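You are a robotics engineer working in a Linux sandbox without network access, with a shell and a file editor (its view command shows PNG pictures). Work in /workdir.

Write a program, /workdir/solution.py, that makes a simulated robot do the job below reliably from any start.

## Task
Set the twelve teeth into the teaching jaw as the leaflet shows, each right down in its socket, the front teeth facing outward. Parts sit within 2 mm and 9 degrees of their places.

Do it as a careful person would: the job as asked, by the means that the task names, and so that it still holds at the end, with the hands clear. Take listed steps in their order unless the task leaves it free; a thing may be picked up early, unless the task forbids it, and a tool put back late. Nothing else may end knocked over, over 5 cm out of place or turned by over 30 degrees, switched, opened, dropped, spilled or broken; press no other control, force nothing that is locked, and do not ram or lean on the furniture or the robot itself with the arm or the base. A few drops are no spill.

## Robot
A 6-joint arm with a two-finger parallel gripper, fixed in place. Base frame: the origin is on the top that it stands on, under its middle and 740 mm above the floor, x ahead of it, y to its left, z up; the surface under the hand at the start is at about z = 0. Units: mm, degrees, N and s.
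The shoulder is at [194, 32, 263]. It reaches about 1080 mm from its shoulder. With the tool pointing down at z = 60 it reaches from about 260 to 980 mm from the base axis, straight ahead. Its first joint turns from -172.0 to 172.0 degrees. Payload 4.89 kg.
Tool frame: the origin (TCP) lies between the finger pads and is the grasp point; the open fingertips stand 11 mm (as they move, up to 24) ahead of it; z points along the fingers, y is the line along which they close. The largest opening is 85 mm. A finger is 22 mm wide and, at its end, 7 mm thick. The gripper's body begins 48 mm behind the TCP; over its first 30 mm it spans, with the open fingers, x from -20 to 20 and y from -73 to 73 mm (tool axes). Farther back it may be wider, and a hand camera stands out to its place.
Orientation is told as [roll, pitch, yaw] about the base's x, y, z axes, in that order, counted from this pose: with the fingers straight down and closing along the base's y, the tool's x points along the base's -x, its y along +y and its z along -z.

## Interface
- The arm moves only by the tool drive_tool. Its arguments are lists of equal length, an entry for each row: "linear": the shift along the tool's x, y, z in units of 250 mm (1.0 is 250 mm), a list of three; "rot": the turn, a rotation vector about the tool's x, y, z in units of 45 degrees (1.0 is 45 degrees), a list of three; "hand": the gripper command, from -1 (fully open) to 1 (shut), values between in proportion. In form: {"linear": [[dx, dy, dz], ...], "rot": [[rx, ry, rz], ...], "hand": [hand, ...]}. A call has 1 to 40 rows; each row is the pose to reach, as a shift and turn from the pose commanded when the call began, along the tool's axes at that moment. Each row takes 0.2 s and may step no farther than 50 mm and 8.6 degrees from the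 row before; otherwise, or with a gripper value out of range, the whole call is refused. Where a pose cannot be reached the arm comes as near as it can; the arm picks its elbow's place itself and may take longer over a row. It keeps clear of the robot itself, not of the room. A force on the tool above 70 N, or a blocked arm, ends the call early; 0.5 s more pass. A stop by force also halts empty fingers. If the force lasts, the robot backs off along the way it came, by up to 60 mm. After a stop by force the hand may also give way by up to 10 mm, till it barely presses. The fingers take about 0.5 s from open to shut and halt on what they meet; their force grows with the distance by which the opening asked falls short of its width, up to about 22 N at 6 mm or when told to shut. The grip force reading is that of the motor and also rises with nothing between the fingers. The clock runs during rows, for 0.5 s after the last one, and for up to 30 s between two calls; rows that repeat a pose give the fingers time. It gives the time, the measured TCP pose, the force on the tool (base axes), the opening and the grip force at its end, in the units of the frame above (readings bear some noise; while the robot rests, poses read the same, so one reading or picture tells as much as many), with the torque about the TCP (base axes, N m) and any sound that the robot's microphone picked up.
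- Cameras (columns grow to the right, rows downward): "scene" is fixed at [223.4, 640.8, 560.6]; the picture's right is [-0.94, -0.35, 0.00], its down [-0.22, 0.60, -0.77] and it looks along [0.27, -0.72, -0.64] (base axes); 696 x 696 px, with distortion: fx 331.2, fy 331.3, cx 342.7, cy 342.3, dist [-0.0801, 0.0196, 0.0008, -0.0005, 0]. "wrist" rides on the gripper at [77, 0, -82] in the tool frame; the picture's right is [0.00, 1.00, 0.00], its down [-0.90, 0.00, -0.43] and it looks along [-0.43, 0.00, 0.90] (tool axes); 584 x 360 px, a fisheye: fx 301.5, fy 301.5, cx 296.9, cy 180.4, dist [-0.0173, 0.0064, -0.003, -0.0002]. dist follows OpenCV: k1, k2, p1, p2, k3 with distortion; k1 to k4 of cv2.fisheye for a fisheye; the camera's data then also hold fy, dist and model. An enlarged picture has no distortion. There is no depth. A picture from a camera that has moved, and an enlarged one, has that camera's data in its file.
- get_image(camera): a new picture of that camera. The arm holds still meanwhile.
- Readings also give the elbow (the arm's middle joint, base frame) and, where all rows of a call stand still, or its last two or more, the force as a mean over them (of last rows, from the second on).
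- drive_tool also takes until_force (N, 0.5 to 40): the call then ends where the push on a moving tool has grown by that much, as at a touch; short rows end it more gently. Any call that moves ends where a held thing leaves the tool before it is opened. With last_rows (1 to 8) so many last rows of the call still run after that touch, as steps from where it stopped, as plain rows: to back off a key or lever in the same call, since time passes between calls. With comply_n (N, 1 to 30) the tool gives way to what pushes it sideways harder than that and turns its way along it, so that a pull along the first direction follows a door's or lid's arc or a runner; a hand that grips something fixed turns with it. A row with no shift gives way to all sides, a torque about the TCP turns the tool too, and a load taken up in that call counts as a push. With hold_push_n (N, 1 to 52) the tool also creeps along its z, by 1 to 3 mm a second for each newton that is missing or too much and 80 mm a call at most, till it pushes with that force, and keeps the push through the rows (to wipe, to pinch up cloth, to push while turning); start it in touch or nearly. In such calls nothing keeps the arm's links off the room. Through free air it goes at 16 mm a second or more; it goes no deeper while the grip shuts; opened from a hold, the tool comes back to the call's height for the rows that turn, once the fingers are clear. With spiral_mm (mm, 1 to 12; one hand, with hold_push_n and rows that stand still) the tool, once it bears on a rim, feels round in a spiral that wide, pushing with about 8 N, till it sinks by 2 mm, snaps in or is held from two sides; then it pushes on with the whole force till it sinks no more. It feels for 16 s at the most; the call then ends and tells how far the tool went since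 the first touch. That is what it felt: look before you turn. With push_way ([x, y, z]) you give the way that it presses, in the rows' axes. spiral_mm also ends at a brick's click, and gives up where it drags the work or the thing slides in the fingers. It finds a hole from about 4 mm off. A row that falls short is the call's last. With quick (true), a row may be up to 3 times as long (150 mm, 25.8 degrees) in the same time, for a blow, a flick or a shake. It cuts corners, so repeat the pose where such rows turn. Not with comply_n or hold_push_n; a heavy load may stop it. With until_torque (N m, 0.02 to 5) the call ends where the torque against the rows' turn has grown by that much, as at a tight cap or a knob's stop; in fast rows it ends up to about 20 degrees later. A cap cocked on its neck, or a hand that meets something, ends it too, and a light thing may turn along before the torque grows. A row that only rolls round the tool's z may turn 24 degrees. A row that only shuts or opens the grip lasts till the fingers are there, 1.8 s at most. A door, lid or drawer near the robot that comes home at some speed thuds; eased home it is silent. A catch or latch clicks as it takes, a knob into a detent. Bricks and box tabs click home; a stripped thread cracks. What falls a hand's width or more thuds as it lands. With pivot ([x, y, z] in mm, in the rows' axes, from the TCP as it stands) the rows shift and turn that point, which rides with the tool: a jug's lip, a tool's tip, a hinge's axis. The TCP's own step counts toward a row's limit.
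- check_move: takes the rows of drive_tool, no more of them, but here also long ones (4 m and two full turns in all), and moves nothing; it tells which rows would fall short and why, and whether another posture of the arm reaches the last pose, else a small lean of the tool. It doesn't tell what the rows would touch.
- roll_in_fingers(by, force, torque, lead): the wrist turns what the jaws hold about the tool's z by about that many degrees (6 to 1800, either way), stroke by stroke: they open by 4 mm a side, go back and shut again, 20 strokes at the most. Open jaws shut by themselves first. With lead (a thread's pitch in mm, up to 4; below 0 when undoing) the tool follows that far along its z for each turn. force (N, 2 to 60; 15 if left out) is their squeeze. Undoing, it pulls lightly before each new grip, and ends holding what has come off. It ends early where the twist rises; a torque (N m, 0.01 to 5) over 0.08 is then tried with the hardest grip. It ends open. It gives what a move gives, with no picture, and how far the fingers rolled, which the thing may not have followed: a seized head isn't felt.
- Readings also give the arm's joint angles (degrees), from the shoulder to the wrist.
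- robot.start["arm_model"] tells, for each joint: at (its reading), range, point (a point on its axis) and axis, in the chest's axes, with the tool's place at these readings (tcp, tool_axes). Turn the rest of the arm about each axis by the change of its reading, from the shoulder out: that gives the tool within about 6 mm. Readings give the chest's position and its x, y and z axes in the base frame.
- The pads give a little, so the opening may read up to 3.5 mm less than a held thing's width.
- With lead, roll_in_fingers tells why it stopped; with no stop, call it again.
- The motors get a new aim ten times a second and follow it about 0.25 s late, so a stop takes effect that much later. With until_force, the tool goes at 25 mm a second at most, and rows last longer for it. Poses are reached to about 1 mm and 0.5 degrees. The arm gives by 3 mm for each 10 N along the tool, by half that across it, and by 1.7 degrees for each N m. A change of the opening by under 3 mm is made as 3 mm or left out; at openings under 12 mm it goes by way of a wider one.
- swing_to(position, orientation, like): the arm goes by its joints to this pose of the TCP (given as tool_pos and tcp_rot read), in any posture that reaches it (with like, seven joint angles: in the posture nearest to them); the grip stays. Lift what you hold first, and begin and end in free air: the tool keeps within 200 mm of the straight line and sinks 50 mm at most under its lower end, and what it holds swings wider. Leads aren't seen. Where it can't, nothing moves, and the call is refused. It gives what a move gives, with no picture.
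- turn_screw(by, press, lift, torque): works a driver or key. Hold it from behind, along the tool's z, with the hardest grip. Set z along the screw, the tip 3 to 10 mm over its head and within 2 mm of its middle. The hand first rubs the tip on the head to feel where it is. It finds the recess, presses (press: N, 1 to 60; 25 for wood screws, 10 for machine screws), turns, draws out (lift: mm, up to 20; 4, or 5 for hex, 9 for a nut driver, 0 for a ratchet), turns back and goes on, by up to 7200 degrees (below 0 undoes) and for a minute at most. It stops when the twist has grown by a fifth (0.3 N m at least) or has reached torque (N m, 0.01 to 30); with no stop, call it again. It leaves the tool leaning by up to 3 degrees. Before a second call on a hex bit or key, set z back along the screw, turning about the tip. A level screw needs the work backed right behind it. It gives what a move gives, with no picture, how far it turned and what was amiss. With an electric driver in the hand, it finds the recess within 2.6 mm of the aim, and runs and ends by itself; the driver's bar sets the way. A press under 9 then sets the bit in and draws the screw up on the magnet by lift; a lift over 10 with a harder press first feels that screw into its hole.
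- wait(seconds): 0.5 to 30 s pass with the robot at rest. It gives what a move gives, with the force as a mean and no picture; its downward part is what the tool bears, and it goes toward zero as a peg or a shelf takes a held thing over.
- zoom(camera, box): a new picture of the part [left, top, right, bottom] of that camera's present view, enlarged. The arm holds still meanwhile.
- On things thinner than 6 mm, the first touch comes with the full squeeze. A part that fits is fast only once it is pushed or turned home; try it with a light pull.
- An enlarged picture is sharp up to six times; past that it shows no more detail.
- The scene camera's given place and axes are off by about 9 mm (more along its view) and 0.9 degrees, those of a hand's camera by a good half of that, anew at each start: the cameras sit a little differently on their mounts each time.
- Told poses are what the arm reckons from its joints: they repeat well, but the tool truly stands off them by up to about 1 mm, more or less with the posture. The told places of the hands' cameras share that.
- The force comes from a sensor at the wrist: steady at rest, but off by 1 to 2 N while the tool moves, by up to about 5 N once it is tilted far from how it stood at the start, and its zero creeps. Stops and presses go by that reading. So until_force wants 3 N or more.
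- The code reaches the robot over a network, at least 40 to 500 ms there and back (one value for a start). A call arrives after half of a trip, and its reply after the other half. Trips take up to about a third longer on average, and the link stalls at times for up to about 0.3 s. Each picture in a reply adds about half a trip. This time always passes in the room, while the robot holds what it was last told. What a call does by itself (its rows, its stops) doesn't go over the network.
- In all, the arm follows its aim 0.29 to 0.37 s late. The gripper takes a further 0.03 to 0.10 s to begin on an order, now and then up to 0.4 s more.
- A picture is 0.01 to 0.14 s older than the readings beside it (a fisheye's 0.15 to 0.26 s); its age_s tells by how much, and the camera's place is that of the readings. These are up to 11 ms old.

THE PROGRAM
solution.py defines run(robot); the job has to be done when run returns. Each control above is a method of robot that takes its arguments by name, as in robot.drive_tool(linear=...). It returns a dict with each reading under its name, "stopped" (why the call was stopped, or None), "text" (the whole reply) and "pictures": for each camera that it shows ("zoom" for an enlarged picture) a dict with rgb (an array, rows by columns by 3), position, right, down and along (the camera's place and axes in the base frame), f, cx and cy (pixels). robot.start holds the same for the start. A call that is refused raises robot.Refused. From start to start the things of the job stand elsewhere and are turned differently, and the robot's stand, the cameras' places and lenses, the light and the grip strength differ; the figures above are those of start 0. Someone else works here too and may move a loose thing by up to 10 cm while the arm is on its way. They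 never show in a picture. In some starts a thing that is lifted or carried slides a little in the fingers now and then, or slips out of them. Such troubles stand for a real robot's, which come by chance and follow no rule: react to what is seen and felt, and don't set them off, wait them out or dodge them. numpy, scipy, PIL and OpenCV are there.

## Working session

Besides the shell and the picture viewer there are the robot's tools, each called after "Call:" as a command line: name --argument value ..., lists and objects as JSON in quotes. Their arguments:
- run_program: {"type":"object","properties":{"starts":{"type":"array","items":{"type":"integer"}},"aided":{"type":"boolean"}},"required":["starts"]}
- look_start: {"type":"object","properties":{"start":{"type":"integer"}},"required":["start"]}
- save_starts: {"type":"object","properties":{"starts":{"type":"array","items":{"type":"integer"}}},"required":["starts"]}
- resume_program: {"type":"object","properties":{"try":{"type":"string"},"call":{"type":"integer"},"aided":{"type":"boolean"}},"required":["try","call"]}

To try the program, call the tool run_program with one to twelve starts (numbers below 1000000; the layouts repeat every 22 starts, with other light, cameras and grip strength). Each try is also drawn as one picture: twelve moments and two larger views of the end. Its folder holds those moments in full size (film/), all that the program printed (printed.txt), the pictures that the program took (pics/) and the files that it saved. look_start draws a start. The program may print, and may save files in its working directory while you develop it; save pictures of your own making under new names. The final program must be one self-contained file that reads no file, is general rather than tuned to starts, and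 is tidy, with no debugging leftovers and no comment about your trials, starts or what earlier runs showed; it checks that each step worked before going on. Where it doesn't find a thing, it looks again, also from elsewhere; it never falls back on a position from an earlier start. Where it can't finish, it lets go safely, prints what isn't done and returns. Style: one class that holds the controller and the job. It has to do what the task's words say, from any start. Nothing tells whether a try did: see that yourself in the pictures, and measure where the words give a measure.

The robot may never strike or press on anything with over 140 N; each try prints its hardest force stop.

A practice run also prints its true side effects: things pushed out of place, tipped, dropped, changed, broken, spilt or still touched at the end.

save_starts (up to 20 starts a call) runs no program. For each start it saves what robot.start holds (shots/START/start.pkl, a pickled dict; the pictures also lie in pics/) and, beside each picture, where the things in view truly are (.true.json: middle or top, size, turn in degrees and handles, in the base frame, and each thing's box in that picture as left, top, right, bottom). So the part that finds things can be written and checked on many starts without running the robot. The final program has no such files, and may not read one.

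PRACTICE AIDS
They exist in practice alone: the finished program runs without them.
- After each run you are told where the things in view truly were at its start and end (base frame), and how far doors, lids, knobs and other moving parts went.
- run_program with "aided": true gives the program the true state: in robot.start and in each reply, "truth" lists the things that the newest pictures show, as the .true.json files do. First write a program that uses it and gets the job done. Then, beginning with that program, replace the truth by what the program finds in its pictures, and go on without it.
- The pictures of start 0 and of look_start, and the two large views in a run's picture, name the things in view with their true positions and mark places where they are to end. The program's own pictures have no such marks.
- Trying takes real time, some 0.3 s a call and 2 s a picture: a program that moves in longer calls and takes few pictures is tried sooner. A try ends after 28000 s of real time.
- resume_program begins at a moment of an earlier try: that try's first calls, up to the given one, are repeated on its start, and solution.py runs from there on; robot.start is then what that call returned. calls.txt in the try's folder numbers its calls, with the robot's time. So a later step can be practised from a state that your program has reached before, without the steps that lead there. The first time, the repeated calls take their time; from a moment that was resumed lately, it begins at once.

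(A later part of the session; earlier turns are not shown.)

```bash
cd /workdir && sed -n 1,480p src/c_job.py
```

```text
class ToothSetter:
    """The controller and the job. A step that doesn't work raises RuntimeError."""

    def __init__(self, robot):
        self.robot = robot
        self.reading = robot.start
        self.tool = read_pose(robot.start)
        self.opening = FULL_OPENING
        self.lens = robot.start['pictures']['wrist']
        self.mount = inverse(self.tool) @ camera_pose(self.lens)
        self.mount_error = np.eye(4)
        self.white = np.ones(3)
        self.board = self.jaw = self.leaflet = self.table = None
        self.stand = stand_shape()
        self.furniture, self.tall, self.card = self.stand, self.stand[:1], []
        self.jaw_solids = []
        self.safe_height = LEAFLET_SECTION[1][1] + 40
        self.teeth = []
        self.held = None
        self.failed_grips, self.nudges, self.laid_out = [], [], []

    # What is known of the room

    def set_room(self, board, leaflet, table):
        self.board, self.leaflet, self.table = board, leaflet, table
        self.card = moved([leaflet_shape()], leaflet, -1)
        self.tall = self.stand[:1] + moved(wall_shape(), table) + self.card
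        self.furniture = self.stand + moved(board_shape().solids, board) + moved(wall_shape(), table, -45) + self.card

    def set_jaw(self, pose):
        self.jaw, self.jaw_solids = pose, moved(jaw_shape().solids, pose)
        for tooth in self.teeth:
            if tooth.socket:
                self.set_tooth(tooth, pose @ tooth.in_jaw)

    def set_tooth(self, tooth, pose):
        """Notes a tooth's pose and, if it is the right way round in a socket of its kind, its home there."""
        tooth.pose, tooth.in_jaw = pose, inverse(self.jaw) @ pose
        tooth.socket, tooth.home = next((
            (socket, home) for socket in jaw_shape().sockets if socket.kind == tooth.kind
            for home in either_way(tooth.kind, self.jaw @ socket.pose) if within(pose, home, IN_SOCKET)), (None, None))
        tooth.solids = moved(tooth_shape(tooth.kind).solids, pose, SOCKET_PLAY if tooth.socket else 0)

    def solids(self, without=None):
        teeth = [tooth for tooth in self.teeth if tooth is not without]
        return [body for tooth in teeth for body in tooth.solids] + self.jaw_solids + self.furniture

    def inland(self, point):
        """How far a point is from the table's edge."""
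        return (TABLE - abs(place(inverse(self.table), point)[:2])).min()

    def hand_balls(self, tool):
        """The hand as it is now, and what it holds, at a pose of the tool."""
        balls = hand_shape(round(self.reading['opening'])).balls
        if self.held:
            balls = np.vstack([balls, carried(self.held.in_tool, tooth_shape(self.held.kind).balls)])
        return carried(tool, balls)

    def arm_slack(self, tool):
        """Positive if the arm can take this pose, well clear of all things and of itself."""
        joints = joints_for(tool)
        if joints is None:
            return -math.inf
        upper_arm, forearm, wrist, end = arm_balls(joints)
        hand, lower_arm = carried(tool, hand_outline()), np.vstack([forearm, wrist, end])
        things = self.solids() if lowest(lower_arm) < self.safe_height + 20 else self.furniture
        return min(joint_slack(joints), ball_gap(np.vstack([hand, wrist]), upper_arm) - 9, ball_gap(hand, forearm) - 7,
                   clearance(upper_arm, self.tall) - 5, clearance(lower_arm, things) - 15)

    def air_slack(self, tool):
        """Positive if the hand, too, is in free air at this pose."""
        balls = self.hand_balls(tool)
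        return min(lowest(balls) - self.safe_height, clearance(balls, self.furniture) - 10, self.arm_slack(tool))

    # Moving

    def drive(self, poses, opening=None, **options):
        """Moves through the poses. Gives the reason if the robot stopped on the way."""
        if opening is not None:
            self.opening = min(opening, FULL_OPENING)
        hand = 1 - 2 * self.opening / FULL_OPENING
        for first in range(0, len(poses), 20):
            part = between(self.tool, poses[first], 45) + poses[first + 1:first + 20]
            self.reading = self.robot.drive_tool(**rows_for(self.tool, part), hand=[hand] * len(part), **options)
            self.tool = read_pose(self.reading)
            if 'blocked' in str(self.reading['stopped']):
                raise RuntimeError('the arm was blocked')
            if self.reading['stopped']:
                return self.reading['stopped']
            if gap(self.tool, part[-1])[0] > 20:
                return 'it fell short'
        return None

    def route(self, goal):
        """A way through free air to the goal, as low and direct as it can be, or None."""
        least = min(0, self.air_slack(self.tool) - 0.5, self.air_slack(goal) - 0.5)

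        def free(pose):
            return self.air_slack(pose) > least

        for height, straight in itertools.product((0, 140, 180, 250, 340), (True, False)):
            up, over = (shifted(pose, max(0, height - pose[2, 3]) * UP) for pose in (self.tool, goal))
            across = swing(up, over, straight)
            way = across and between(self.tool, up, 30) + across + between(over, goal, 30)
            if way and all(map(free, way[3::6] + way)):
                break
        else:
            way = detour(self.tool, goal, free)
        return way and way + [goal, goal]

    def follow(self, way):
        stop = self.drive(way)
        if stop:
            raise RuntimeError(f'the arm stopped on its way: {stop}')

    def travel(self, goal):
        way = self.route(goal)
        if way is None:
            raise RuntimeError('there is no free way for the arm')
        self.follow(way)

    # Seeing

    def zoom(self, camera, box):
        picture = self.robot.zoom(camera=camera, box=[int(edge) for edge in box])['pictures']['zoom']
        told = camera_pose(picture)
        view = Record(told=told, camera=told, f=picture['f'], centre=np.array([picture['cx'], picture['cy']]),
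                      colour=cv2.GaussianBlur(np.float32(picture['rgb']) / 255, (0, 0), 0.8), hand=[])
        add_layers(view, self.white)
        return view

    def picture(self, target, half):
        """An enlarged picture from the hand camera that shows `half` mm on each side of the target."""
        local = place(inverse(self.tool @ self.mount @ self.mount_error), target)
        f, size = self.lens['f'], np.array(self.lens['rgb'].shape[1::-1])
        middle = unit(local[:2]) * f * math.radians(angle(local, UP)) + (self.lens['cx'], self.lens['cy'])
        reach = np.clip(f * math.atan(half / length(local)), size[0] / 12, size[1] / 2)
        middle = np.clip(middle, reach, size - reach)
        view = self.zoom('wrist', [*(middle - reach), *(middle + reach)])
        view.camera = view.told @ self.mount_error
        view.hand = moved(hand_shape(round(self.reading['opening'])).solids, self.tool)
        return view

    def outlooks(self, target, distance, lean, earlier, solids):
        """Tool poses for picturing the target, best first: from a clear side, and unlike the earlier views."""
        solids = [body for body in solids if length(body.centre - target) < body.radius + distance]
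        glaring = [body for body in solids if body.pale]
        marks = target + np.vstack([np.eye(3), -np.eye(3)]) * (12, 12, 6)
        now, options = joints_for(self.tool), []
        for slope, azimuth in itertools.product((0, 15, 30, 42, 55) if lean else (0, 15), range(0, 360, 20)):
            camera = flat(*target, azimuth) @ frame(turn=(0, -slope, 0)) @ LOOKING_DOWN @ frame((0, 0, -distance))
            eye, ray = camera[:3, 3], camera[:3, 2]
            cost = (abs(slope - lean) * (1 if lean else 5) + 120 * hidden(eye, marks, solids).mean() +
                    30 * hidden(eye, marks + 70 * ray, glaring).mean() +
                    sum(max(0, 70 - angle(ray, view.camera[:3, 2])) ** 2 / 50 for view in earlier))
            for roll in (0, 60, -60, 120, -120) if slope else (0,):
                rolled = camera @ flat(0, 0, 0, roll)
                tool = rolled @ inverse(self.mount @ self.mount_error)
                joints = joints_for(tool)
                if joint_slack(joints) > SLACK:
                    effort = 0 if now is None else abs(joints - now).max()
                    sameness = sum(180 - angle(rolled[:3, 1], view.camera[:3, 1]) for view in earlier)
                    options.append((cost + 0.1 * (abs(roll) + sameness) + 0.04 * effort, tool))
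        return [tool for _, tool in sorted(options, key=lambda option: option[0])]

    def look(self, target, half, distance, lean, earlier=(), without=None):
        """Pictures the target from about this distance, with the line of sight leaning about as asked."""
        for farther in (1, 1.3, 0.8, 1.7):
            tools = self.outlooks(target, distance * farther, lean, earlier, self.solids(without))
            for tool in itertools.islice((tool for tool in tools if self.air_slack(tool) > SLACK), 12):
                way = self.route(tool)
                if way:
                    self.follow(way)
                    if distance > 300 and not self.held and self.opening < FULL_OPENING:
                        self.set_opening(FULL_OPENING)
                    return self.picture(target, half)
        raise RuntimeError('the hand camera cannot be brought into place')

    def survey(self, spots, lean=0, half=195, distance=400):
        """Views of those spots that the hand camera can be brought over."""
        views = []
        for spot in spots:
            view = self.attempt(self.look, spot, half, distance, lean, views[-1:] if lean else ())
            if view:
                views.append(view)
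        return views

    # Finding the board, the leaflet and the jaw

    def glances(self):
        """Wide views that need no travel: the scene camera's, and the hand camera's as the hand turns."""
        height, width = self.robot.start['pictures']['scene']['rgb'].shape[:2]
        yield [self.zoom('scene', (0, 0, width, height))]
        views = []
        for goal in [self.tool @ flat(0, 0, 0, turn) for turn in (0, 90, 180, 270)]:
            way = swing(self.tool, goal)
            if way and min(map(self.arm_slack, way)) > 0:
                self.follow(way + [goal])
                for side in (-1, 1):
                    views.append(self.picture(place(self.tool, (-100, side * 150, 300)), 500))
        yield views

    def wide_views(self):
        first = self.look(self.board[:3, 3], 360, 540, 0)
        return [first, self.look(self.board[:3, 3], 360, 540, 0, [first])]

    def find_things(self):
        """Finds board, leaflet and jaw, and calibrates the hand camera. Gives views of the work area."""
        self.follow(between(self.tool, shifted(self.tool, (self.safe_height + 70 - self.tool[2, 3]) * UP), 30))
        for views in self.glances():
            board, score = match_board(views, flat(450, 0), (600, 800), 8, range(0, 180, 4))
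            if score < 0.2 or not self.place_board(views, board):
                continue
            for _ in range(3):
                wide = self.attempt(self.wide_views)
                if wide and self.place_board(wide, self.board) and self.calibrate_from(wide):
                    return self.refine_room(wide)
        raise RuntimeError('the board with the jaw was not found')

    def place_board(self, views, rough):
        """The board's two ends look the same: the leaflet beside it tells which way round it lies."""
        board, _ = match_board(views, rough, 48, 3, range(-5, 6))
        board, leaflet, score = max(((way, *match_leaflet(views, way @ flat(0, 210), (240, 90), range(-15, 16)))
                                     for way in (board, board @ flat(0, 0, 0, 180))), key=lambda match: match[2])
        if score > 0.3:
            self.set_room(board, leaflet, board)
        return score > 0.3

    def calibrate_from(self, wide):
        """Calibrates on the jaw that the wide views show, then places the board anew by them."""
        jaw, score = max((match_jaw([view], shifted(self.board, GUM_HEIGHT * UP), 330, 3, range(0, 360, 5))
                          for view in wide), key=lambda match: match[1])
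        self.set_jaw(jaw)
        self.safe_height = TRAVEL_HEIGHT + 10
        if score < 0.15 or not self.calibrate():
            return False
        for view in wide:
            view.camera = view.told @ self.mount_error
            add_layers(view, self.white)
        level = self.jaw[2, 3] - GUM_HEIGHT
        self.safe_height = level + TRAVEL_HEIGHT
        return self.place_board(wide, shifted(self.board, (level - self.board[2, 3]) * UP))

    def jaw_outline(self, view, pose):
        """The rims of the empty sockets and the outlines of the teeth that stand in the jaw."""
        seated = [tooth for tooth in self.teeth if tooth.socket]
        parts = [rim_outline(socket.rim, view, pose) for socket in jaw_shape().sockets
                 if not any(tooth.socket is socket for tooth in seated)]
        for tooth in seated:
            points, normals, roles = tooth_outline(tooth.kind, view, pose @ tooth.in_jaw, 4)
            crown = roles != ROOT
            parts.append((place(tooth.in_jaw, points[crown]), normals[crown], roles[crown]))
        return tuple(np.concatenate(column) for column in zip(*parts))

    def calibrate(self):
        """Finds how the hand camera sits on its mount, and the jaw's pose, from views of the sockets."""
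        taken, views, poses = [], [], []
        for distance, lean in ((270, 15), (200, 30), (270, 42), (200, 42), (330, 30), (270, 42), (210, 15)):
            view = self.attempt(self.look, place(self.jaw, JAW_MIDDLE), 105, distance, lean, taken[-3:])
            if not view:
                continue
            taken.append(view)
            starts = [match_jaw([view], shifted(self.jaw, rise * UP), 36, 1, range(-8, 9))[0]
                      for rise in range(-20, 21, 8)]
            fit = max((align(self.jaw_outline, start, [view], [], (4, 3, 2, 1.4, 1), (10, 10, 15, 1.5, 1.5, 3))
                       for start in starts), key=lambda fit: fit.score)
            if fit.score > 0.55:
                views.append(view)
                poses.append(fit.pose)
        if len(views) < 5:
            return False
        for _ in range(3):
            error, jaw, miss = solve_mount(views, poses, np.eye(4), self.jaw)
            for view in views:
                view.camera = view.told @ error
            solids = moved(jaw_shape().solids[-3:], jaw)
            poses = [align(self.jaw_outline, jaw, [view], solids, (2, 1.4, 1), (2, 2, 3, 0.5, 0.5, 1)).pose
                     for view in views]
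        if miss > 0.6:
            return False
        self.mount_error = error
        self.set_jaw(jaw)
        tops = np.array([place(jaw @ pose, (x, y, 40)) for pose in jaw_shape().molars
                         for x in (-6, 0, 6) for y in (-6, 0, 6)])
        self.white = np.median(np.vstack([
            sample(view.colour, project(view, tops)[0][None])[0][
                in_picture(view, project(view, tops)[0]) & ~hidden(view.camera[:3, 3], tops, view.hand)]
            for view in views]), axis=0)
        return True

    def refine_room(self, wide):
        """Places leaflet, table and walls by their edges, and the board by its holes. Gives the closer views."""
        solids = self.stand + self.jaw_solids
        leaflet = fit_leaflet(wide, solids, self.leaflet)
        self.set_room(self.board, leaflet, self.table)
        corners = self.survey(self.spots((-450, 450), (-180, 160)), half=360, distance=540)
        table = fit_rim(rim(rectangle(*TABLE), 0, 12), [self.table], wide + corners, self.stand + self.card,
                        (90, 60, 35, 20, 12))
        self.set_room(self.board, leaflet, table)
        views = self.survey(self.spots(*WORK_AREA))
        self.set_room(fit_rim(board_shape().rims, [self.board], views, solids, (5, 3, 2, 1.4), 'colour'),
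                      fit_rim(leaflet_rim(), [leaflet], views, solids, (6, 4, 3)), table)
        self.note('room')
        return views

    def check_room(self):
        """Looks whether board, leaflet or jaw have been moved, and if so places them anew."""
        wide = self.wide_views()
        board, score = match_board(wide, self.board, 120, 3, range(-30, 31))
        rough, _ = match_leaflet(wide, self.leaflet, 110, range(-30, 31))
        leaflet = fit_leaflet(wide, self.stand + self.jaw_solids, self.leaflet, rough)
        if score > 0.2 and not (within(board, self.board, (7, 1.5)) and within(leaflet, self.leaflet, (7, 1.5))):
            self.set_room(board, leaflet, self.table)
            self.refine_room(wide)
        if not self.check_jaw(self.look(place(self.jaw, JAW_MIDDLE), 105, 270, 15)):
            self.find_jaw()

    # Finding the teeth

    def known_patches(self):
        """The solids that could be taken for a tooth that isn't known yet."""
        return [body for body in self.solids() if body.pale] + self.stand

    def clues(self, views):
        """Places on the table where the views show something like an unknown tooth, clearest first."""
        found = []
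        for view, (layer, least) in itertools.product(views, (('tooth', 3.5), ('root', 2.5))):
            level = self.board[2, 3] + 25
            known = self.known_patches() if layer == 'tooth' else [
                body for tooth in self.teeth for body in tooth.solids] + self.card
            depth = thickness(view, layer, known, on_level(view, view.centre, level))
            count, labels = cv2.connectedComponents(np.uint8(depth > least))
            for label in range(1, count):
                patch = np.where(labels == label, depth, 0)
                _, deepest, _, pixel = cv2.minMaxLoc(patch)
                point = on_level(view, np.array(pixel), level)
                if deepest < 24 and self.inland(point) > 45:
                    found.append((min(deepest, 8) - 0.01 * length(point[:2] - view.camera[:2, 3]), point))
        return [point for _, point in sorted(found, key=lambda clue: -clue[0])]

    def inspect(self, point):
        """Looks closely at a place and adds the tooth that is there. Gives it, or None."""
        levels = self.board[2, 3] + np.arange(6, 76, 2)
        known, solids, views, fit = self.known_patches(), self.solids(), [], None
        for lean in (15, 42, 42, 55, 30):
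            views.append(self.look(point, 55, 200, lean, views))
            crown, depth = thickest(views, 'tooth', known, point, 24, levels if views[1:] else point[2:])
            root, root_depth = thickest(views, 'root', [], point, 40, levels)
            if depth < 2.5 and root_depth < 2:
                return None
            if depth >= 2.5:
                point = crown
            if len(views) < 3:
                continue
            guesses = [(crown, UP)]
            if root_depth > 1 and length(crown - root) > 3 and angle(crown - root, UP) > 20:
                guesses.append((crown, unit(crown - root)))
            fit = identify(views, solids, guesses)
            if fit.score < 0.5 and root_depth > 2:
                axes = [UP] + [flat(0, 0, 0, yaw)[:3, 0] for yaw in range(0, 360, 30)]
                fit = max(fit, identify(views, solids, [(root + 20 * axis, axis) for axis in axes], 'colour'),
                          key=lambda fit: fit.score)
            if fit.score > 0.55 and fit.lead > 0.06:
                break
        if fit.score < 0.5:
            return None
        core = rod(*place(fit.pose, [(0, 0, 8), (0, 0, 36)]), 2)
        for other in [other for other in self.teeth if clearance(core, other.solids) < 0]:
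            if fit_tooth(other.kind, other.pose, views, self.solids(other), (2, 1), [0.2] * 6).score > 0.5:
                return None
            self.forget(other)
        tooth = Record(kind=fit.kind, straightened=0)
        self.note('found', fit.kind, fit.score, fit.lead, len(views), pose=fit.pose)
        self.set_tooth(tooth, fit.pose)
        self.teeth.append(tooth)
        return tooth

    def follow_clues(self, views):
        tried = []
        while len(self.teeth) < len(jaw_shape().sockets) and len(tried) < 30:
            fresh = [point for point in self.clues(views) if all(length(point - old) > 15 for old in tried)]
            if not fresh:
                return
            tried.append(fresh[0])
            self.attempt(self.inspect, fresh[0])

    def search(self, views):
        """Forgets teeth that have gone from the views, and adds new ones."""
        for tooth in [tooth for tooth in self.teeth if not tooth.socket]:
            crown = place(tooth.pose, [(0, 0, 30)])
            signs = [sample(view.tooth, project(view, crown)[0][None])[0, 0] for view in views
                     if in_picture(view, project(view, crown)[0], 15)[0]
                     and not hidden(view.camera[:3, 3], crown, self.solids(tooth) + view.hand)[0]]
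            if signs and max(signs) < 0.2:
                self.forget(tooth)
        self.follow_clues(views)

    def spots(self, xs, ys):
        """Points of the table, given in the board's frame, that are well within reach."""
        points = [place(self.board, (x, y, 15)) for row, y in enumerate(ys) for x in xs[::(-1) ** row]]
        return [point for point in points if 130 < length((point - SHOULDER)[:2]) < 1050]

    def find_teeth(self, near=None):
        """Searches ever more widely until all teeth are known."""
        rounds = [([] if near is None else [near], 0), (self.spots(*WORK_AREA), 0),
                  ([self.jaw[:3, 3]] * 2, 30), (self.spots((-470, -160, 160, 470), (-240, 0, 240)), 25)]
        for spots, lean in rounds:
            if spots and len(self.teeth) < len(jaw_shape().sockets):
                self.search(self.survey(spots, lean))

    def forget(self, tooth):
        self.teeth = [other for other in self.teeth if other is not tooth]

    # Planning

    def way_up(self, tool, balls, solids, load=None):
        """The corners of a clear way from a low pose up into free air, and the room that it leaves.

        A load first goes straight up, as far as a socket is deep.
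        """
        room = clearance(carried(tool, balls), solids, AMPLE_ROOM)
        if room >= LEAST_ROOM:
            room = min(room, (self.arm_slack(tool) + SLACK) / 2)
        if room < LEAST_ROOM:
            return None
        lifted = shifted(tool, (0 if load is None else SOCKET_DEPTH + 3) * UP)
        everything = balls if load is None else np.vstack([balls, load])
        best = None
        for back in (0, 45, 100):
            out = lifted @ frame((0, 0, -back))
            rise = max(0, self.safe_height + SLACK - lowest(carried(out, everything)))
            tops = (shifted(out, (rise + more) * UP) for more in (0, 25, 60))
            top = next((top for top in tops if clearance(carried(top, everything), self.furniture) > 14), None)
            if top is None or self.arm_slack(top) < SLACK:
                continue
            swept = ([carried(pose, balls) for pose in between(tool, lifted, 6)] +
                     [carried(pose, everything) for pose in along([lifted, out, top], 7)])
            left = clearance(np.vstack(swept), solids, room)
            if left >= LEAST_ROOM and (best is None or left > best.room):
                best = Record(corners=[tool, lifted, out, top], room=left)
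            if left > room - 0.3:
                break
        return best

    def passage(self, kind, pose, grip, width, solids, margins):
        """The ways by which the open hand, and the hand with the tooth, come to and leave a tooth's pose."""
        tool, shape = pose @ grip, tooth_shape(kind)
        solids = [body for body in solids if length(body.centre - tool[:3, 3]) < body.radius + 300]
        loaded = self.way_up(tool, hand_shape(round(width)).balls, solids, carried(inverse(grip), shape.balls))
        if loaded is None:
            return None
        options = []
        for extra, margin in enumerate(margins):
            empty = self.way_up(tool, hand_shape(round(width + margin)).balls, solids + moved(shape.solids, pose, 1))
            if empty:
                room = min(empty.room, loaded.room)
                options.append(Record(empty=empty.corners, loaded=loaded.corners, opening=width + margin,
                                      cost=5 * (AMPLE_ROOM - room) + 90 * max(0, TIGHT_ROOM - room) + 2 * extra))
                if empty.room >= loaded.room:
                    break
        return min(options, key=lambda option: option.cost, default=None)

    def socket_seats(self, kind):
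        """The seats that come next for this kind. The middle incisors go first, to leave the fingers room."""
        empty = [socket for socket in self.empty_sockets() if socket.kind == kind]
        return [seat_at(pose, SOCKET_DEPTH, socket=socket)
                for socket in empty if socket.rank == empty[0].rank
                for pose in either_way(kind, self.jaw @ socket.pose)]

    def hole_seats(self, kind, without=None):
        poses = [self.board @ hole.pose for hole in board_shape().holes if hole.kind == kind]
        others = [body for body in self.solids(without) if body.pale]
        return [seat_at(pose @ flat(0, 0, 0, turn), HOLDER[2] - BOARD[2], STAGE_COST + 10 + short, short)
                for pose in poses for turn in (0, 180) for short in (0, 5)
                if clearance(rod(place(pose, (0, 0, 20)), place(pose, (0, 0, 50)), 16), others) > 3]

    def open_spots(self):
        """Free points of the table, best first: within easy reach, and well away from its edge."""
        solids = [body for body in self.solids() if body.corners[:, 2].max() > self.board[2, 3] + 5]
        points = [place(self.board, (x, y, 0)) for x in range(-450, 451, 25) for y in range(-260, 261, 20)]
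```

```bash
cd /workdir && sed -n 481,960p src/c_job.py
```

```text
        return sorted(points, key=lambda point: 0.15 * abs(length((point - SHOULDER)[:2]) - 520) +
                      0.05 * length(point - self.jaw[:3, 3]) - 4 * headroom(point, solids) -
                      0.6 * min(self.inland(point), 250))

    def table_seats(self, kind, attitude=None):
        """Seats in the open, for a tooth in its resting poses or, failing those, in a given attitude."""
        spot = self.open_spots()[0]
        turns = resting_turns(kind) + ([] if attitude is None else [(attitude, 100)])
        return [seat_at(flat(*spot, yaw) @ grounded(kind, turn), 0, STAGE_COST + cost, 1)
                for turn, cost in turns for yaw in range(0, 360, 30)]

    def plan(self, tooth, seats, stages=None, limit=math.inf):
        """The best grip for taking a tooth to one of the seats, with the ways there, or None.

        With stages, only seats count from which so many more moves lead to a socket.
        """
        kind, options, solids = tooth.kind, grips(tooth.kind), self.solids(tooth)
        tools = tooth.pose @ options.poses
        tilt = tilt_of(tools)
        effort = options.costs + 0.25 * tilt + 15 * sum(resemble(tools, tool) for tool in self.failed_grips)
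        above = place(tooth.pose, options.tips)[..., 2].min(1) - self.board[2, 3]
        usable = np.flatnonzero((tilt < STEEPEST) & (above > LEAST_ROOM))
        pairs = []
        for number, seat in enumerate(seats):
            seat_tilt = tilt_of(seat.pose @ options.poses[usable])
            above = place(seat.pose, options.tips[usable])[..., 2].min(1) - place(
                seat.pose, tooth_shape(kind).points)[:, 2].min() - seat.depth
            costs = effort[usable] + seat.cost + (0.6 if seat.socket else 0.25) * seat_tilt
            fine = (seat_tilt < STEEPEST) & (above > LEAST_ROOM)
            pairs += zip(costs[fine], usable[fine], itertools.repeat(number))
        take = lru_cache(None)(lambda index: self.passage(
            kind, tooth.pose, options.poses[index], options.widths[index], solids, (13, 8, 5)))
        onward = lru_cache(None)(lambda number: self.cost_from(kind, seats[number], stages))
        best = None
        for cost, index, number in sorted(pairs):
            if cost > limit - 2:
                break
            grip, width, seat = options.poses[index], options.widths[index], seats[number]
            if joint_slack(joints_for(seat.pose @ grip)) < 2 * SLACK or not take(index):
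                continue
            cost += take(index).cost
            leave = cost < limit - 2 and self.passage(kind, seat.pose, grip, width, solids, (6,))
            if leave and cost + leave.cost < limit:
                cost += leave.cost + onward(number) - seat.cost
                if cost < limit:
                    best, limit = Record(tooth=tooth, width=width, take=take(index), seat=seat, cost=cost), cost
        return best

    def cost_from(self, kind, seat, stages):
        if seat.socket or stages is None:
            return seat.cost
        plan = self.plan_stage(Record(kind=kind, pose=shifted(seat.pose, -seat.short * UP)), stages)
        return STAGE_COST + plan.cost if plan else math.inf

    def plan_stage(self, tooth, stages):
        """The first of at most so many moves that bring a tooth to its socket."""
        seats = self.socket_seats(tooth.kind) + (self.hole_seats(tooth.kind, tooth) if stages > 1 else [])
        plan = self.plan(tooth, seats, stages - 1)
        if stages > 2 and (plan is None or plan.cost > 100):
            limit = plan.cost - STAGE_COST if plan else math.inf
            return self.plan(tooth, self.table_seats(tooth.kind), stages - 1, limit) or plan
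        return plan

    def next_move(self, kind):
        """The easiest move that brings a tooth of this kind on, or into the open, or takes a neighbour away."""
        wanted = sorted(self.loose_teeth(kind),
                        key=lambda tooth: sum(gap(tool, tooth.pose)[0] < 60 for tool in self.failed_grips))
        for tooth in wanted:
            plan = self.plan_stage(tooth, 3)
            if plan:
                return plan
        for tooth in wanted:
            if all(gap(tooth.pose, spot, TOOTH_MIDDLE)[0] > 40 for spot in self.laid_out):
                plan = self.plan(tooth, self.table_seats(kind, tooth.pose))
                if plan:
                    return plan
        for tooth, other in itertools.product(wanted, self.loose_teeth(*TEETH)):
            if other is not tooth and gap(tooth.pose, other.pose, TOOTH_MIDDLE)[0] < 70:
                plan = (self.plan(other, [seat for seat in self.hole_seats(other.kind)
                                          if gap(seat.pose, tooth.pose)[0] > 100]) or
                        self.plan(other, self.table_seats(other.kind)))
                if plan:
                    return plan
        return None

    def ways_out(self, tooth):
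        """Level directions in which to shift a tooth, those towards open ground and not yet tried first."""
        body, middle = carried(tooth.pose, tooth_shape(tooth.kind).balls), place(tooth.pose, TOOTH_MIDDLE)
        around = [other for other in self.solids(tooth) if other.corners[:, 2].max() > lowest(body) + 3]

        def openness(way):
            return (sum(clearance(body + (*(step * way), 0), around, 40) / step for step in (3, 10, 20, 35)) -
                    0.02 * max(200, abs(length((middle + 35 * way - SHOULDER)[:2]) - 600)) +
                    0.02 * headroom(middle + 50 * way + 30 * UP, self.card + self.stand) -
                    3 * sum(way @ old > 0.8 for start, old in self.nudges if length(start - middle) < 8))

        return sorted((flat(0, 0, 0, yaw)[:3, 0] for yaw in range(0, 360, 20)), key=openness, reverse=True)

    def draws(self, tooth, ways, usable):
        """Tool poses with the open fingers on both sides of a tooth, each with the opening and the shift to make."""
        body, middle = carried(tooth.pose, tooth_shape(tooth.kind).balls), place(tooth.pose, TOOTH_MIDDLE)
        for way, stance in itertools.product(ways, usable):
            opening = 2 * abs((body[:, :3] - middle) @ stance[:3, 1]).max() + 8
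            height = lowest(body) + 2.5 - lowest(carried(stance, hand_shape(0).balls))
            if abs(stance[2, 1]) < 0.1 and height < middle[2] + 4:
                yield shifted(stance, (*(middle + 10 * stance[:3, 2])[:2], height)), opening, 60 * way

    def pushes(self, tooth, ways, usable):
        """Tool poses with the shut fingers behind a tooth, each with the opening and the shift to make."""
        body, solids = carried(tooth.pose, tooth_shape(tooth.kind).balls), self.solids()
        aims = place(tooth.pose, [TOOTH_MIDDLE, (0, 0, 8), (0, 0, 42)])
        for way, aim, height in itertools.product(ways, aims, lowest(body) + np.array([2.5, 7, 14])):
            met = body[(abs(np.cross(body[:, :3] - aim, way)[:, 2]) < 7) & (body[:, 2] > height + 4), :3]
            for behind in (9, 13, 18) if len(met) else ():
                x, y, _ = aim + way * (((met - aim) @ way).min() - behind)
                if clearance(balls_at((x, y, height + 6), 6), solids) > TIGHT_ROOM:
                    for stance in usable:
                        tool = shifted(stance, (x, y, height - lowest(carried(stance, hand_shape(0).balls))))
                        yield tool, 0, (behind + 22) * way

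    def plan_nudge(self, tooth):
        """Ways for the fingers to draw or push a tooth towards open ground, or None."""
        solids, middle, ways = self.solids(tooth), place(tooth.pose, TOOTH_MIDDLE), self.ways_out(tooth)
        usable = [stance for stance in stances() if self.arm_slack(shifted(stance, middle)) > 0]
        options = self.pushes(tooth, ways[:14], usable)
        if all(length(start - middle) > 8 for start, _ in self.nudges) and headroom(middle, self.stand) < 30:
            options = itertools.chain(self.draws(tooth, ways[:5], usable), options)
        for tool, opening, shift in options:
            hand = hand_shape(round(opening)).balls
            down = self.way_up(tool, hand, solids + tooth.solids)
            up = down and down.room > TIGHT_ROOM and self.way_up(shifted(tool, shift), hand, solids)
            if up:
                return Record(down=down.corners, up=up.corners, opening=opening, start=middle, way=unit(shift))
        return None

    # Handling

    def feel_along(self, corners, force=4):
        """Goes gently through the corners. False if something was in the way."""
        way = along([self.tool] + corners, 5)
        return not self.drive(way + way[-1:], until_force=force)

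    def set_opening(self, opening):
        self.drive([self.tool] * 3, opening)

    def back_out(self, corners):
        """Follows a way up into free air, shifted to where the tool is."""
        offset = self.tool @ inverse(corners[0])
        way = along([offset @ corner for corner in corners], 10)
        self.follow(way + way[-1:])

    def grip(self, plan):
        tooth, take = plan.tooth, plan.take
        self.travel(take.empty[-1])
        self.set_opening(take.opening)
        view = self.picture(place(tooth.pose, TOOTH_MIDDLE), 45)
        fit = fit_tooth(tooth.kind, tooth.pose, [view], self.solids(tooth), (2.5, 1.6, 1),
                        (0.5, 0.5, 0.5, 1, 1, 2), play=0.01)
        distance, turn = gap(fit.pose, tooth.pose, TOOTH_MIDDLE)
        self.note('hover', tooth.kind, fit.score, distance, turn, fit.count)
        if fit.score < 0.35 or distance > 2.5 or turn > 8:
            raise RuntimeError(f'a {tooth.kind} is not where it was')
        correction = fit.pose @ inverse(tooth.pose)
        way = [correction @ corner for corner in take.empty]
        self.feel_along(way[::-1])
        if gap(self.tool, way[0])[0] > 2.2:
            self.back_out([self.tool] + [corner for corner in way if corner[2, 3] > self.tool[2, 3] + 3])
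            raise RuntimeError(f'the fingers touched something on their way to a {tooth.kind}')
        self.set_opening(0)
        self.forget(tooth)
        self.note('grip', self.reading['opening'], plan.width, gap(self.tool, way[0]), self.reading['ft_force'])
        if abs(self.reading['opening'] + 0.5 - plan.width) > 5:
            self.set_opening(take.opening)
            self.back_out(way)
            raise RuntimeError(f'the fingers did not close on the {tooth.kind} as planned')
        self.held = Record(kind=tooth.kind, in_tool=inverse(self.tool) @ fit.pose)

    def nudge(self, plan):
        self.note('nudge', plan.down[0][:3, 3], plan.up[0][:3, 3], tilt_of(plan.down[0]))
        self.nudges.append((plan.start, plan.way))
        self.travel(plan.down[-1])
        self.set_opening(plan.opening)
        if self.feel_along(plan.down[::-1]):
            self.set_opening(0)
            self.feel_along(plan.up[:1])
            self.set_opening(plan.opening)
        self.back_out(plan.up)

    def still_held(self):
        return self.reading['opening'] > 4

    def measure_held(self, view):
        """Finds how the tooth sits in the fingers."""
        held, solids = self.held, self.solids()
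        if not self.still_held():
            raise RuntimeError(f'the {held.kind} has slipped out of the fingers')
        expected = self.tool @ held.in_tool
        fit = fit_tooth(held.kind, expected, [view], solids, (1.8, 1.3, 1), [0.15] * 3 + [0.5] * 3, play=0.01)
        pads = self.tool @ frame((0, 0, 17))
        starts = [shifted(pads @ frame(turn=(0, swung, 0)) @ inverse(pads) @ expected @ flat(0, 0, 0, roll), -sag * UP)
                  for swung in (0, -15, 15, -35, 35) for roll in (0, -25, 25) for sag in (0, 4, 8)]
        slid = max((fit_tooth(held.kind, start, [view], solids, (4, 2.5, 1.6, 1), (0.4, 0.4, 0.8, 4, 4, 5), play=0.01)
                    for start in starts[:None if fit.score < 0.55 else 2]),
                   key=lambda fit: fit.score - 0.004 * sum(gap(fit.pose, expected, TOOTH_MIDDLE)))
        self.note('slid', slid.score, gap(slid.pose, expected, TOOTH_MIDDLE), expected=expected)
        if slid.score > fit.score + 0.12:
            fit = slid
        self.note('held', fit.score, fit.score, fit.count, place(inverse(expected) @ fit.pose, TOOTH_MIDDLE) - TOOTH_MIDDLE,
                  turn_of(inverse(expected) @ fit.pose), pose=fit.pose)
        if fit.score < 0.3:
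            raise RuntimeError(f'the {held.kind} in the fingers cannot be made out')
        held.in_tool = inverse(self.tool) @ fit.pose

    def held_solids(self):
        return moved(tooth_shape(self.held.kind).solids, self.tool @ self.held.in_tool) if self.held else []

    def check_jaw(self, *views):
        """Refines the jaw's pose by views. False if it is not where it was."""
        solids = self.jaw_solids[-3:] + self.held_solids() + [
            body for tooth in self.teeth for body in moved(tooth_shape(tooth.kind).solids, tooth.pose)]
        fit = align(self.jaw_outline, self.jaw, views, solids, (3, 2, 1.4, 1), (0.5, 0.5, 0.001, 0.001, 0.001, 0.3))
        self.note('jaw', fit.score, fit.count, (inverse(self.jaw) @ fit.pose)[:3, 3], yaw_of(inverse(self.jaw) @ fit.pose))
        if fit.score > 0.4:
            self.set_jaw(fit.pose)
        return fit.score > 0.4

    def find_jaw(self):
        """Finds the jaw again, wherever it has gone."""
        views = []
        for _ in range(3):
            views.append(self.look(self.jaw[:3, 3], 230, 420, 0, views))
            views[-1].hand += self.held_solids()
            jaw, score = match_jaw(views[-1:], self.jaw, 200, 2, range(0, 360, 4))
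            if score > 0.2:
                self.set_jaw(jaw)
                view = self.look(place(jaw, JAW_MIDDLE), 105, 270, 15)
                view.hand += self.held_solids()
                self.set_jaw(match_jaw([view], jaw, 16, 1, np.arange(-6, 6.1, 0.5))[0])
                if self.check_jaw(view) and self.check_jaw(view):
                    return
        raise RuntimeError('the jaw has gone')

    def check_hole(self, seat, view):
        """Refines the board's pose, and the seat with it, by the holes in a view."""
        rims, before = board_shape().rims, self.board
        solids = [body for body in self.solids() if body.pale] + self.held_solids()
        fit = align(partial(rim_outline, rims), before, [view], solids, (3, 2, 1.4, 1),
                    (1.5, 1.5, 0.001, 0.001, 0.001, 0.1))
        self.note('hole', fit.score, fit.count, place(inverse(seat.pose) @ fit.pose @ inverse(before) @ seat.pose, (0, 0, 0)))
        if fit.score < 0.3:
            raise RuntimeError('the holder is not where it was')
        seat.pose = fit.pose @ inverse(before) @ seat.pose

    def held_passage(self, seat):
        return self.passage(self.held.kind, seat.pose, inverse(self.held.in_tool), self.reading['opening'] + 0.5,
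                            self.solids(), (6, 4))

    def choose_seat(self, planned):
        """The planned seat if the grip still suits it, or else another."""
        kind = self.held.kind
        sockets = self.socket_seats(kind) if planned.socket else []
        seats = sorted(sockets, key=lambda seat: sum(gap(seat.pose, planned.pose))) or [planned]
        for group in (lambda: seats, lambda: self.hole_seats(kind), lambda: self.table_seats(kind)):
            for seat in group():
                if tilt_of(seat.pose @ inverse(self.held.in_tool)) < STEEPEST + 8:
                    passage = self.held_passage(seat)
                    if passage:
                        return seat, passage
        raise RuntimeError(f'the {kind} cannot be set anywhere with this grip')

    def bring_over(self, seat):
        """Carries the tooth over a seat and checks both there. Gives the seat and the ways to it."""
        for _ in range(5):
            seat, passage = self.choose_seat(seat)
            self.travel(passage.loaded[-1])
            view = self.picture(place(self.tool @ self.held.in_tool, (0, 0, 0)), 70)
            self.measure_held(view)
            if seat.socket:
                before = self.jaw
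                if not self.check_jaw(view):
                    self.find_jaw()
                seat.pose = self.jaw @ inverse(before) @ seat.pose
            elif seat.depth:
                self.check_hole(seat, view)
            now = self.held_passage(seat)
            if now and max(gap(now.loaded[-1], self.tool)) < 15:
                return seat, now
        raise RuntimeError('the tooth could not be brought over its place')

    def sink(self, seat):
        """Lowers the tooth into a seat, whose walls guide the root. Gives how far it stays above the floor."""
        goal = seat.pose @ inverse(self.held.in_tool)
        above = np.clip(self.tool[2, 3] - goal[2, 3], 1, seat.depth + 3)
        way = along([self.tool, shifted(goal, above * UP), shifted(goal, (-0.8 if seat.depth else -1.8) * UP)], 2)
        self.drive(way + way[-1:], until_force=9 if seat.depth else 3.5)
        self.note('sink', (self.tool - goal)[:3, 3], str(self.reading['stopped'])[:30], self.reading['ft_force'])
        return self.tool[2, 3] - goal[2, 3]

    def put(self, seat):
        """Lowers the held tooth into a seat, or as the grip allows into another. Gives the seat and the ways to it."""
        for _ in range(3):
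            seat, passage = self.bring_over(seat)
            top = passage.loaded[-1]
            if not self.feel_along(passage.loaded[:1:-1] + [shifted(passage.loaded[1], 5 * UP)]):
                self.follow(between(self.tool, top, 10))
                continue
            if seat.depth:
                self.measure_held(self.picture(place(self.tool @ self.held.in_tool, TOOTH_MIDDLE), 40))
            if self.sink(seat) < max(seat.depth - 7, 6) or not self.still_held():
                return seat, passage
            self.back_out(passage.loaded)
        raise RuntimeError(f'the {self.held.kind} does not go in')

    def check_tooth(self, tooth, views):
        """Notes where the views show a tooth."""
        fit = fit_tooth(tooth.kind, tooth.pose, views, self.solids(tooth), (4, 2.5, 1.6, 1), (1, 1, 1, 2, 2, 3))
        self.note('check', fit.score, fit.scores, place(inverse(tooth.home if tooth.socket else tooth.pose) @ fit.pose, TOOTH_MIDDLE) - TOOTH_MIDDLE,
                  turn_of(inverse(tooth.home if tooth.socket else tooth.pose) @ fit.pose), pose=fit.pose, kind=tooth.kind)
        if fit.score < 0.4:
            self.forget(tooth)
            raise RuntimeError(f'a {tooth.kind} is not where it was let go')
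        self.set_tooth(tooth, fit.pose)

    def let_go(self):
        """Gets the hand into free air and empty: what it holds is set down on a free part of the table."""
        rise = self.safe_height + 5 - lowest(self.hand_balls(self.tool))
        if rise > 0:
            self.drive(between(self.tool, shifted(self.tool, rise * UP), 10), until_force=15)
        if self.held and self.still_held():
            for spot, yaw in itertools.product(self.open_spots()[:4], range(0, 360, 45)):
                low = flat(*spot, yaw) @ LOOKING_DOWN @ frame((0, 0, -22))
                way = self.arm_slack(low) > SLACK and self.route(shifted(low, (self.safe_height + 50) * UP))
                if way:
                    self.follow(way)
                    self.feel_along([low], 3)
                    self.held = None
                    self.set_opening(FULL_OPENING)
                    self.follow(between(self.tool, way[-1], 15))
                    break
        else:
            self.held = None

    def withdraw(self):
        """Empties the hand and lifts it well clear of the work."""
        self.let_go()
        for height in (300, 250, 200):
            goal = shifted(self.tool, (height - self.tool[2, 3]) * UP)
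            if height > self.tool[2, 3] and self.air_slack(goal) > SLACK:
                self.travel(goal)
                return

    # The job

    def empty_sockets(self):
        return [socket for socket in jaw_shape().sockets if not any(tooth.socket is socket for tooth in self.teeth)]

    def loose_teeth(self, *kinds):
        return [tooth for tooth in self.teeth if not tooth.socket and tooth.kind in kinds]

    def attempt(self, step, *arguments):
        """Gives a step's result, or None if it ran into trouble."""
        try:
            return step(*arguments)
        except (RuntimeError, ValueError, self.robot.Refused) as trouble:
            print(f'Trouble: {trouble}.')
            return None

    def move(self, plan):
        self.note('plan', plan.tooth.kind, plan.cost, 'socket' if plan.seat.socket else plan.seat.depth, plan.width,
                  plan.take.opening, tilt_of(plan.take.empty[0]), pose=plan.tooth.pose)
        tooth, seat, passage = plan.tooth, plan.seat, plan.take
        self.grip(plan)
        if within(tooth.pose, seat.pose, IN_SOCKET):
            self.sink(seat)
        else:
            self.back_out(passage.loaded)
            seat, passage = self.put(seat)
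        self.held = None
        self.laid_out.append(seat.pose)
        self.set_opening(passage.opening)
        self.back_out(passage.empty)
        middle = place(seat.pose, (0, 0, 32))
        views = [self.picture(middle, 60)]
        views.append(self.look(middle, 60, 200, 50, views))
        self.set_tooth(tooth, shifted(seat.pose, -seat.short * UP))
        self.teeth.append(tooth)
        if seat.socket and not self.check_jaw(*views):
            raise RuntimeError('the jaw is not where it was')
        self.check_tooth(tooth, views)
        return True

    def carry_out(self, plan):
        """Makes a move; after trouble it frees the hand and finds the teeth again."""
        if not self.attempt(self.move, plan):
            self.failed_grips.append(plan.take.empty[0])
            self.forget(plan.tooth)
            self.let_go()
            below = np.append(self.tool[:2, 3], self.board[2, 3])
            self.attempt(self.check_room)
            self.find_teeth(below)

    def straighten(self):
        """Sets teeth right that lean or stand high in their sockets."""
        for tooth in [tooth for tooth in self.teeth if tooth.socket]:
            while (tooth.socket and tooth.straightened < 3 and any(tooth is other for other in self.teeth) and
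                   not within(tooth.pose, tooth.home, WELL_SEATED)):
                tooth.straightened += 1
                plan = self.plan(tooth, [seat_at(tooth.home, SOCKET_DEPTH, socket=tooth.socket)])
                if plan:
                    self.carry_out(plan)

    def review(self):
        """Measures all teeth in the jaw anew, and straightens them where needed."""
        views = []
        for lean in (15, 42, 42, 42):
            views.append(self.look(place(self.jaw, JAW_MIDDLE), 105, 260, lean, views))
        if not self.check_jaw(*views):
            self.find_jaw()
            return False
        for tooth in [tooth for tooth in self.teeth if tooth.socket]:
            self.attempt(self.check_tooth, tooth, views)
        self.straighten()
        self.find_teeth(self.jaw[:3, 3])
        return True

    def fill(self, kind):
        """Fills the sockets of one kind, trying again after troubles."""
        for _ in range(14 + 4 * sum(socket.kind == kind for socket in self.empty_sockets())):
            if not self.socket_seats(kind):
                return
            plan = self.next_move(kind)
            if plan:
                self.carry_out(plan)
                self.straighten()
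            elif not self.loosen(kind):
                return

    def loosen(self, kind):
        """Shifts a tooth that cannot be gripped as it lies, or looks for a missing one. False if neither helps."""
        for tooth in self.loose_teeth(kind):
            plan = self.plan_nudge(tooth)
            if plan:
                self.attempt(self.nudge, plan)
                self.forget(tooth)
                self.let_go()
                self.find_teeth(tooth.pose[:3, 3])
                return True
        self.teeth = [tooth for tooth in self.teeth if tooth.socket]
        self.find_teeth()
        return bool(self.next_move(kind) or any(map(self.plan_nudge, self.loose_teeth(kind))))

    def note(self, *words, **more):
        pass

    def set_teeth(self):
        self.search(self.find_things())
        self.find_teeth()
        for _ in range(3):
            for kind in TEETH:
                self.fill(kind)
            if self.attempt(self.review) and not self.empty_sockets():
                return

    def run(self):
        self.attempt(self.set_teeth)
        self.attempt(self.withdraw)
        right = [tooth.socket for tooth in self.teeth if tooth.socket and within(tooth.pose, tooth.home, TOLERANCE)]
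        missing = [socket.kind for socket in jaw_shape().sockets if not any(socket is other for other in right)]
        if missing:
            print(f'Not done, not right in their sockets: {", ".join(missing)}.')


def run(robot):
    ToothSetter(robot).run()
```

```bash
cd /workdir && cat dev/calm.py; echo ------; cat dev/replay.py; echo ------; cat dev/judge.py; echo -----; cat dev/hook.py; echo ----; cat dev/harness.py; ls runs | tail -30
```

```text
exec(open('/workdir/dev/replay.py').read().split("if __name__")[0])
runs=[os.path.basename(d) for d in sorted(glob.glob('/workdir/runs/028_*')+glob.glob('/workdir/runs/03[347]_*'))][int(sys.argv[1])::2]
al=align; sm=solve_mount
for run in runs:
    if run.endswith('312'): continue
    D,r,j=rigged(run); sc={}; ms=[]
    def align(*a,**k):
        f=al(*a,**k)
        if len(a[4])==5: sc[r.i]=max(sc.get(r.i,0),f.score)
        return f
    def solve_mount(*a): o=sm(*a); ms.append(o); return o
    j.refine_room=lambda w:None; t=time.time()
    try: j.find_things()
    except Exception as e: print('EXC',repr(e))
    print(run[9:],np.array(list(sc.values())),'miss %.2f'%ms[-1][2],ms[-1][0][:3,3].round(1),'diff %.2f'%gap(j.mount_error,D['state']['error'])[0],'%.0fs'%(time.time()-t))
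------
# replays the start-up of a logged run (same decisions as long as the code agrees) and prints scores
exec(open('/workdir/dev/lib.py').read())
class Stop(Exception): pass
class Fake:
    Refused=KeyError
    def __init__(s,D): s.D=D; s.start=D['log'][0][2]; s.i=0; s.last=s.start
    def nextzoom(s):
        for i in range(s.i+1,len(s.D['log'])):
            n,k,o=s.D['log'][i]
            if n=='zoom': s.i=i; return o
            s.last=o
        raise Stop
def rigged(run):
    D=load(run); r=Fake(D); j=ToothSetter(r)
    def zoom(*a):
        o=r.nextzoom(); j.reading=r.last; j.tool=read_pose(r.last); return view_of(o,np.eye(4),j.white)
    j.zoom=zoom; j.follow=lambda w:None
    j.look=lambda target,half,*a,**k: j.picture(target,half)
    return D,r,j
def trace(r,names):
    for name in names:
        def wrap(f=globals()[name],name=name):
            def g(*a,**k):
                o=f(*a,**k)
                if name=='align': print(r.i,name,round(o.score,2),o.pose[:3,3],turn_of(o.pose))
                elif name=='solve_mount': print(r.i,name,o[0][:3,3],turn_of(o[0]),round(o[2],2))
                else: print(r.i,name,o[0][:3,3],round(yaw_of(o[0])),round(o[1],2))
                return o
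            return g
        globals()[name]=wrap()
if __name__=='__main__':
    D,r,j=rigged(sys.argv[1]); D['log']=D['log'][:int(sys.argv[2])]
    trace(r,('match_board','match_leaflet','match_jaw','align','solve_mount'))
    try: j.find_things()
    except Stop: pass
------
"""stdin: start jawx jawy jawyaw then x y z yaw for 4 incisors, 2 canines, 4 premolars, 2 molars. argv: run prefix"""
exec(open('/workdir/dev/lib.py').read())
Z={'molar':52,'premolar':52.4,'canine':57,'incisor':54}; K=['incisor']*4+['canine']*2+['premolar']*4+['molar']*2
for l in sys.stdin:
    v=np.array(l.split(),float); st=int(v[0]); J=flat(v[1],v[2],50,v[3])@flat(0,4.6); T=v[4:].reshape(12,4); E=[]
    for s in jaw_shape().sockets:
        P=J@s.pose; c=np.append(P[:2,3],Z[s.kind]); t=min((t for t,k in zip(T,K) if k==s.kind),key=lambda t:length(t[:3]-c))
        E.append((length(t[:3]-c),abs((t[3]-yaw_of(P)+90)%(360 if TEETH[s.kind].keyed else 180)-90)))
    order=[]
    for f in sorted(glob.glob('/workdir/runs/%s_start%d/pics/*zoom*.json'%(sys.argv[1],st)),key=lambda f:int(os.path.basename(f).split('_')[0])):
        p=json.load(open(f))
        if 'position' not in p: continue
        C=camera_pose(p); z=C[:3,:3]@(0,-.43,.9); x=C[:3,:3]@(0,-.9,-.43); tip=C[:3,3]-77*x+100*z
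        s=min(jaw_shape().sockets,key=lambda s:length((J@s.pose)[:2,3]-tip[:2]))
        if tip[2]<101 and length((J@s.pose)[:2,3]-tip[:2])<14 and (not order or order[-1] is not s): order.append(s)
    print(st,'worst %.1f mm %.0f deg'%tuple(np.max(E,0)),''.join(s.kind[0] for s in order))
-----


# ---- dev hook (not part of the final program)
import pickle, time, traceback
np.set_printoptions(precision=1, suppress=True, linewidth=200)
def yaw_of(pose):
    return math.degrees(math.atan2(pose[1, 0], pose[0, 0]))


class Proxy:
    def __init__(s, r):
        s.r = r; s.start = r.start; s.Refused = r.Refused; s.log = [('start', {}, r.start)]; s.truth = r.start.get('truth'); s.npic = 0
    def __getattr__(s, name):
        def call(**k):
            o = getattr(s.r, name)(**k)
            c = dict(o)
            if o.get('pictures'):
                c['pictures'] = {n: {a: b for a, b in p.items() if a != 'rgb'} for n, p in o['pictures'].items()}
            s.log.append((name, k, c))
            if o.get('truth') is not None: s.truth = o['truth']
            return o
        return call
def dump(job):
    return dict(board=job.board, jaw=job.jaw, leaflet=job.leaflet, table=job.table, white=job.white, error=job.mount_error, tool=job.tool,
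                teeth=[{k: v for k, v in vars(t).items() if k not in ('solids', 'socket')} for t in job.teeth])
def fmt(w):
    if isinstance(w, (float, np.floating)): return '%.2f' % w
    if isinstance(w, (tuple, list, np.ndarray)): return '(' + ' '.join(fmt(x) for x in w) + ')'
    return str(w)
def run(robot):
    p = Proxy(robot); job = ToothSetter(p); t0 = time.process_time(); notes = []; scenes = []
    def note(*w, **k):
        notes.append(dict(call=len(p.log) - 1, text=' '.join(fmt(x) for x in w), w=w, tool=job.tool, truth=p.truth, **k))
        if w[0] == 'plan': scenes.append(dump(job))
    job.note = note
    import builtins
    globals()['print'] = lambda *a: (notes.append(dict(call=len(p.log) - 1, text='PRINT ' + ' '.join(map(str, a)), w=('print',))), builtins.print(str(a[0])[:110]))
    try:
        job.run()
    except Exception:
        builtins.print(traceback.format_exc()[-700:]); notes.append(dict(call=len(p.log) - 1, text=traceback.format_exc(), w=('crash',)))
    finally:
        pickle.dump(dict(log=p.log, state=dump(job), notes=notes, scenes=scenes), open('log.pkl', 'wb'))
        open('notes.txt', 'w').write(''.join('%d %s\n' % (n['call'], n['text']) for n in notes))
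        builtins.print('cpu %.0f' % (time.process_time() - t0), 'seated', sum(bool(t.socket) for t in job.teeth))
----
# usage: python3 dev/harness.py RUN SCENE 'code using j' ; builds a solution.py that starts from a stored state
import sys,pickle,subprocess
D=pickle.load(open('/workdir/runs/%s/log.pkl'%sys.argv[1],'rb')); S=D['state'] if sys.argv[2]=='end' else D['scenes'][int(sys.argv[2])]
subprocess.run(['/workdir/mk.sh'])
open('/workdir/solution.py','a').write('''
def _set(j):
    S=pickle.loads(%r)
    j.set_room(S['board'],S['leaflet'],S.get('table',S['board'])); j.set_jaw(S['jaw']); j.safe_height=S['board'][2,3]+TRAVEL_HEIGHT; j.white=S['white']; j.mount_error=S['error']
    for t in S['teeth']:
        T=Record(kind=t['kind'],straightened=0); j.set_tooth(T,t['pose']); j.teeth.append(T)
    near=lambda x,y: min(j.teeth,key=lambda t:length(place(t.pose,TOOTH_MIDDLE)[:2]-(x,y)))
    exec(%r,dict(globals(),j=j,near=near))
ToothSetter.set_teeth=_set
'''%(pickle.dumps(S),sys.argv[3]))

W={k:v for k,v in D['log'][0][2]['pictures']['wrist'].items() if k!='rgb'}; st={k:D['log'][0][2][k] for k in('tool_pos','tcp_rot','opening')}; st['pictures']={'wrist':W}
open('/workdir/solution.py','a').write("""
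_init=ToothSetter.__init__
def _init2(j,r):
    r.start=pickle.loads(%r); r.start['pictures']['wrist']['rgb']=np.zeros(%r); _init(j,r); j.reading=r.wait(seconds=0.5); j.tool=read_pose(j.reading)
ToothSetter.__init__=_init2
"""%(pickle.dumps(st),D['log'][0][2]['pictures']['wrist']['rgb'].shape))
033_start201
033_start202
033_start204
033_start210
034_start211
034_start212
034_start213
034_start214
034_start215
034_start216
034_start217
034_start218
034_start219
034_start220
034_start221
034_start223
035_start212
036_start212
037_start310
037_start311
037_start312
037_start313
037_start314
037_start315
037_start320
037_start321
037_start322
037_start324
037_start325
037_start326
```

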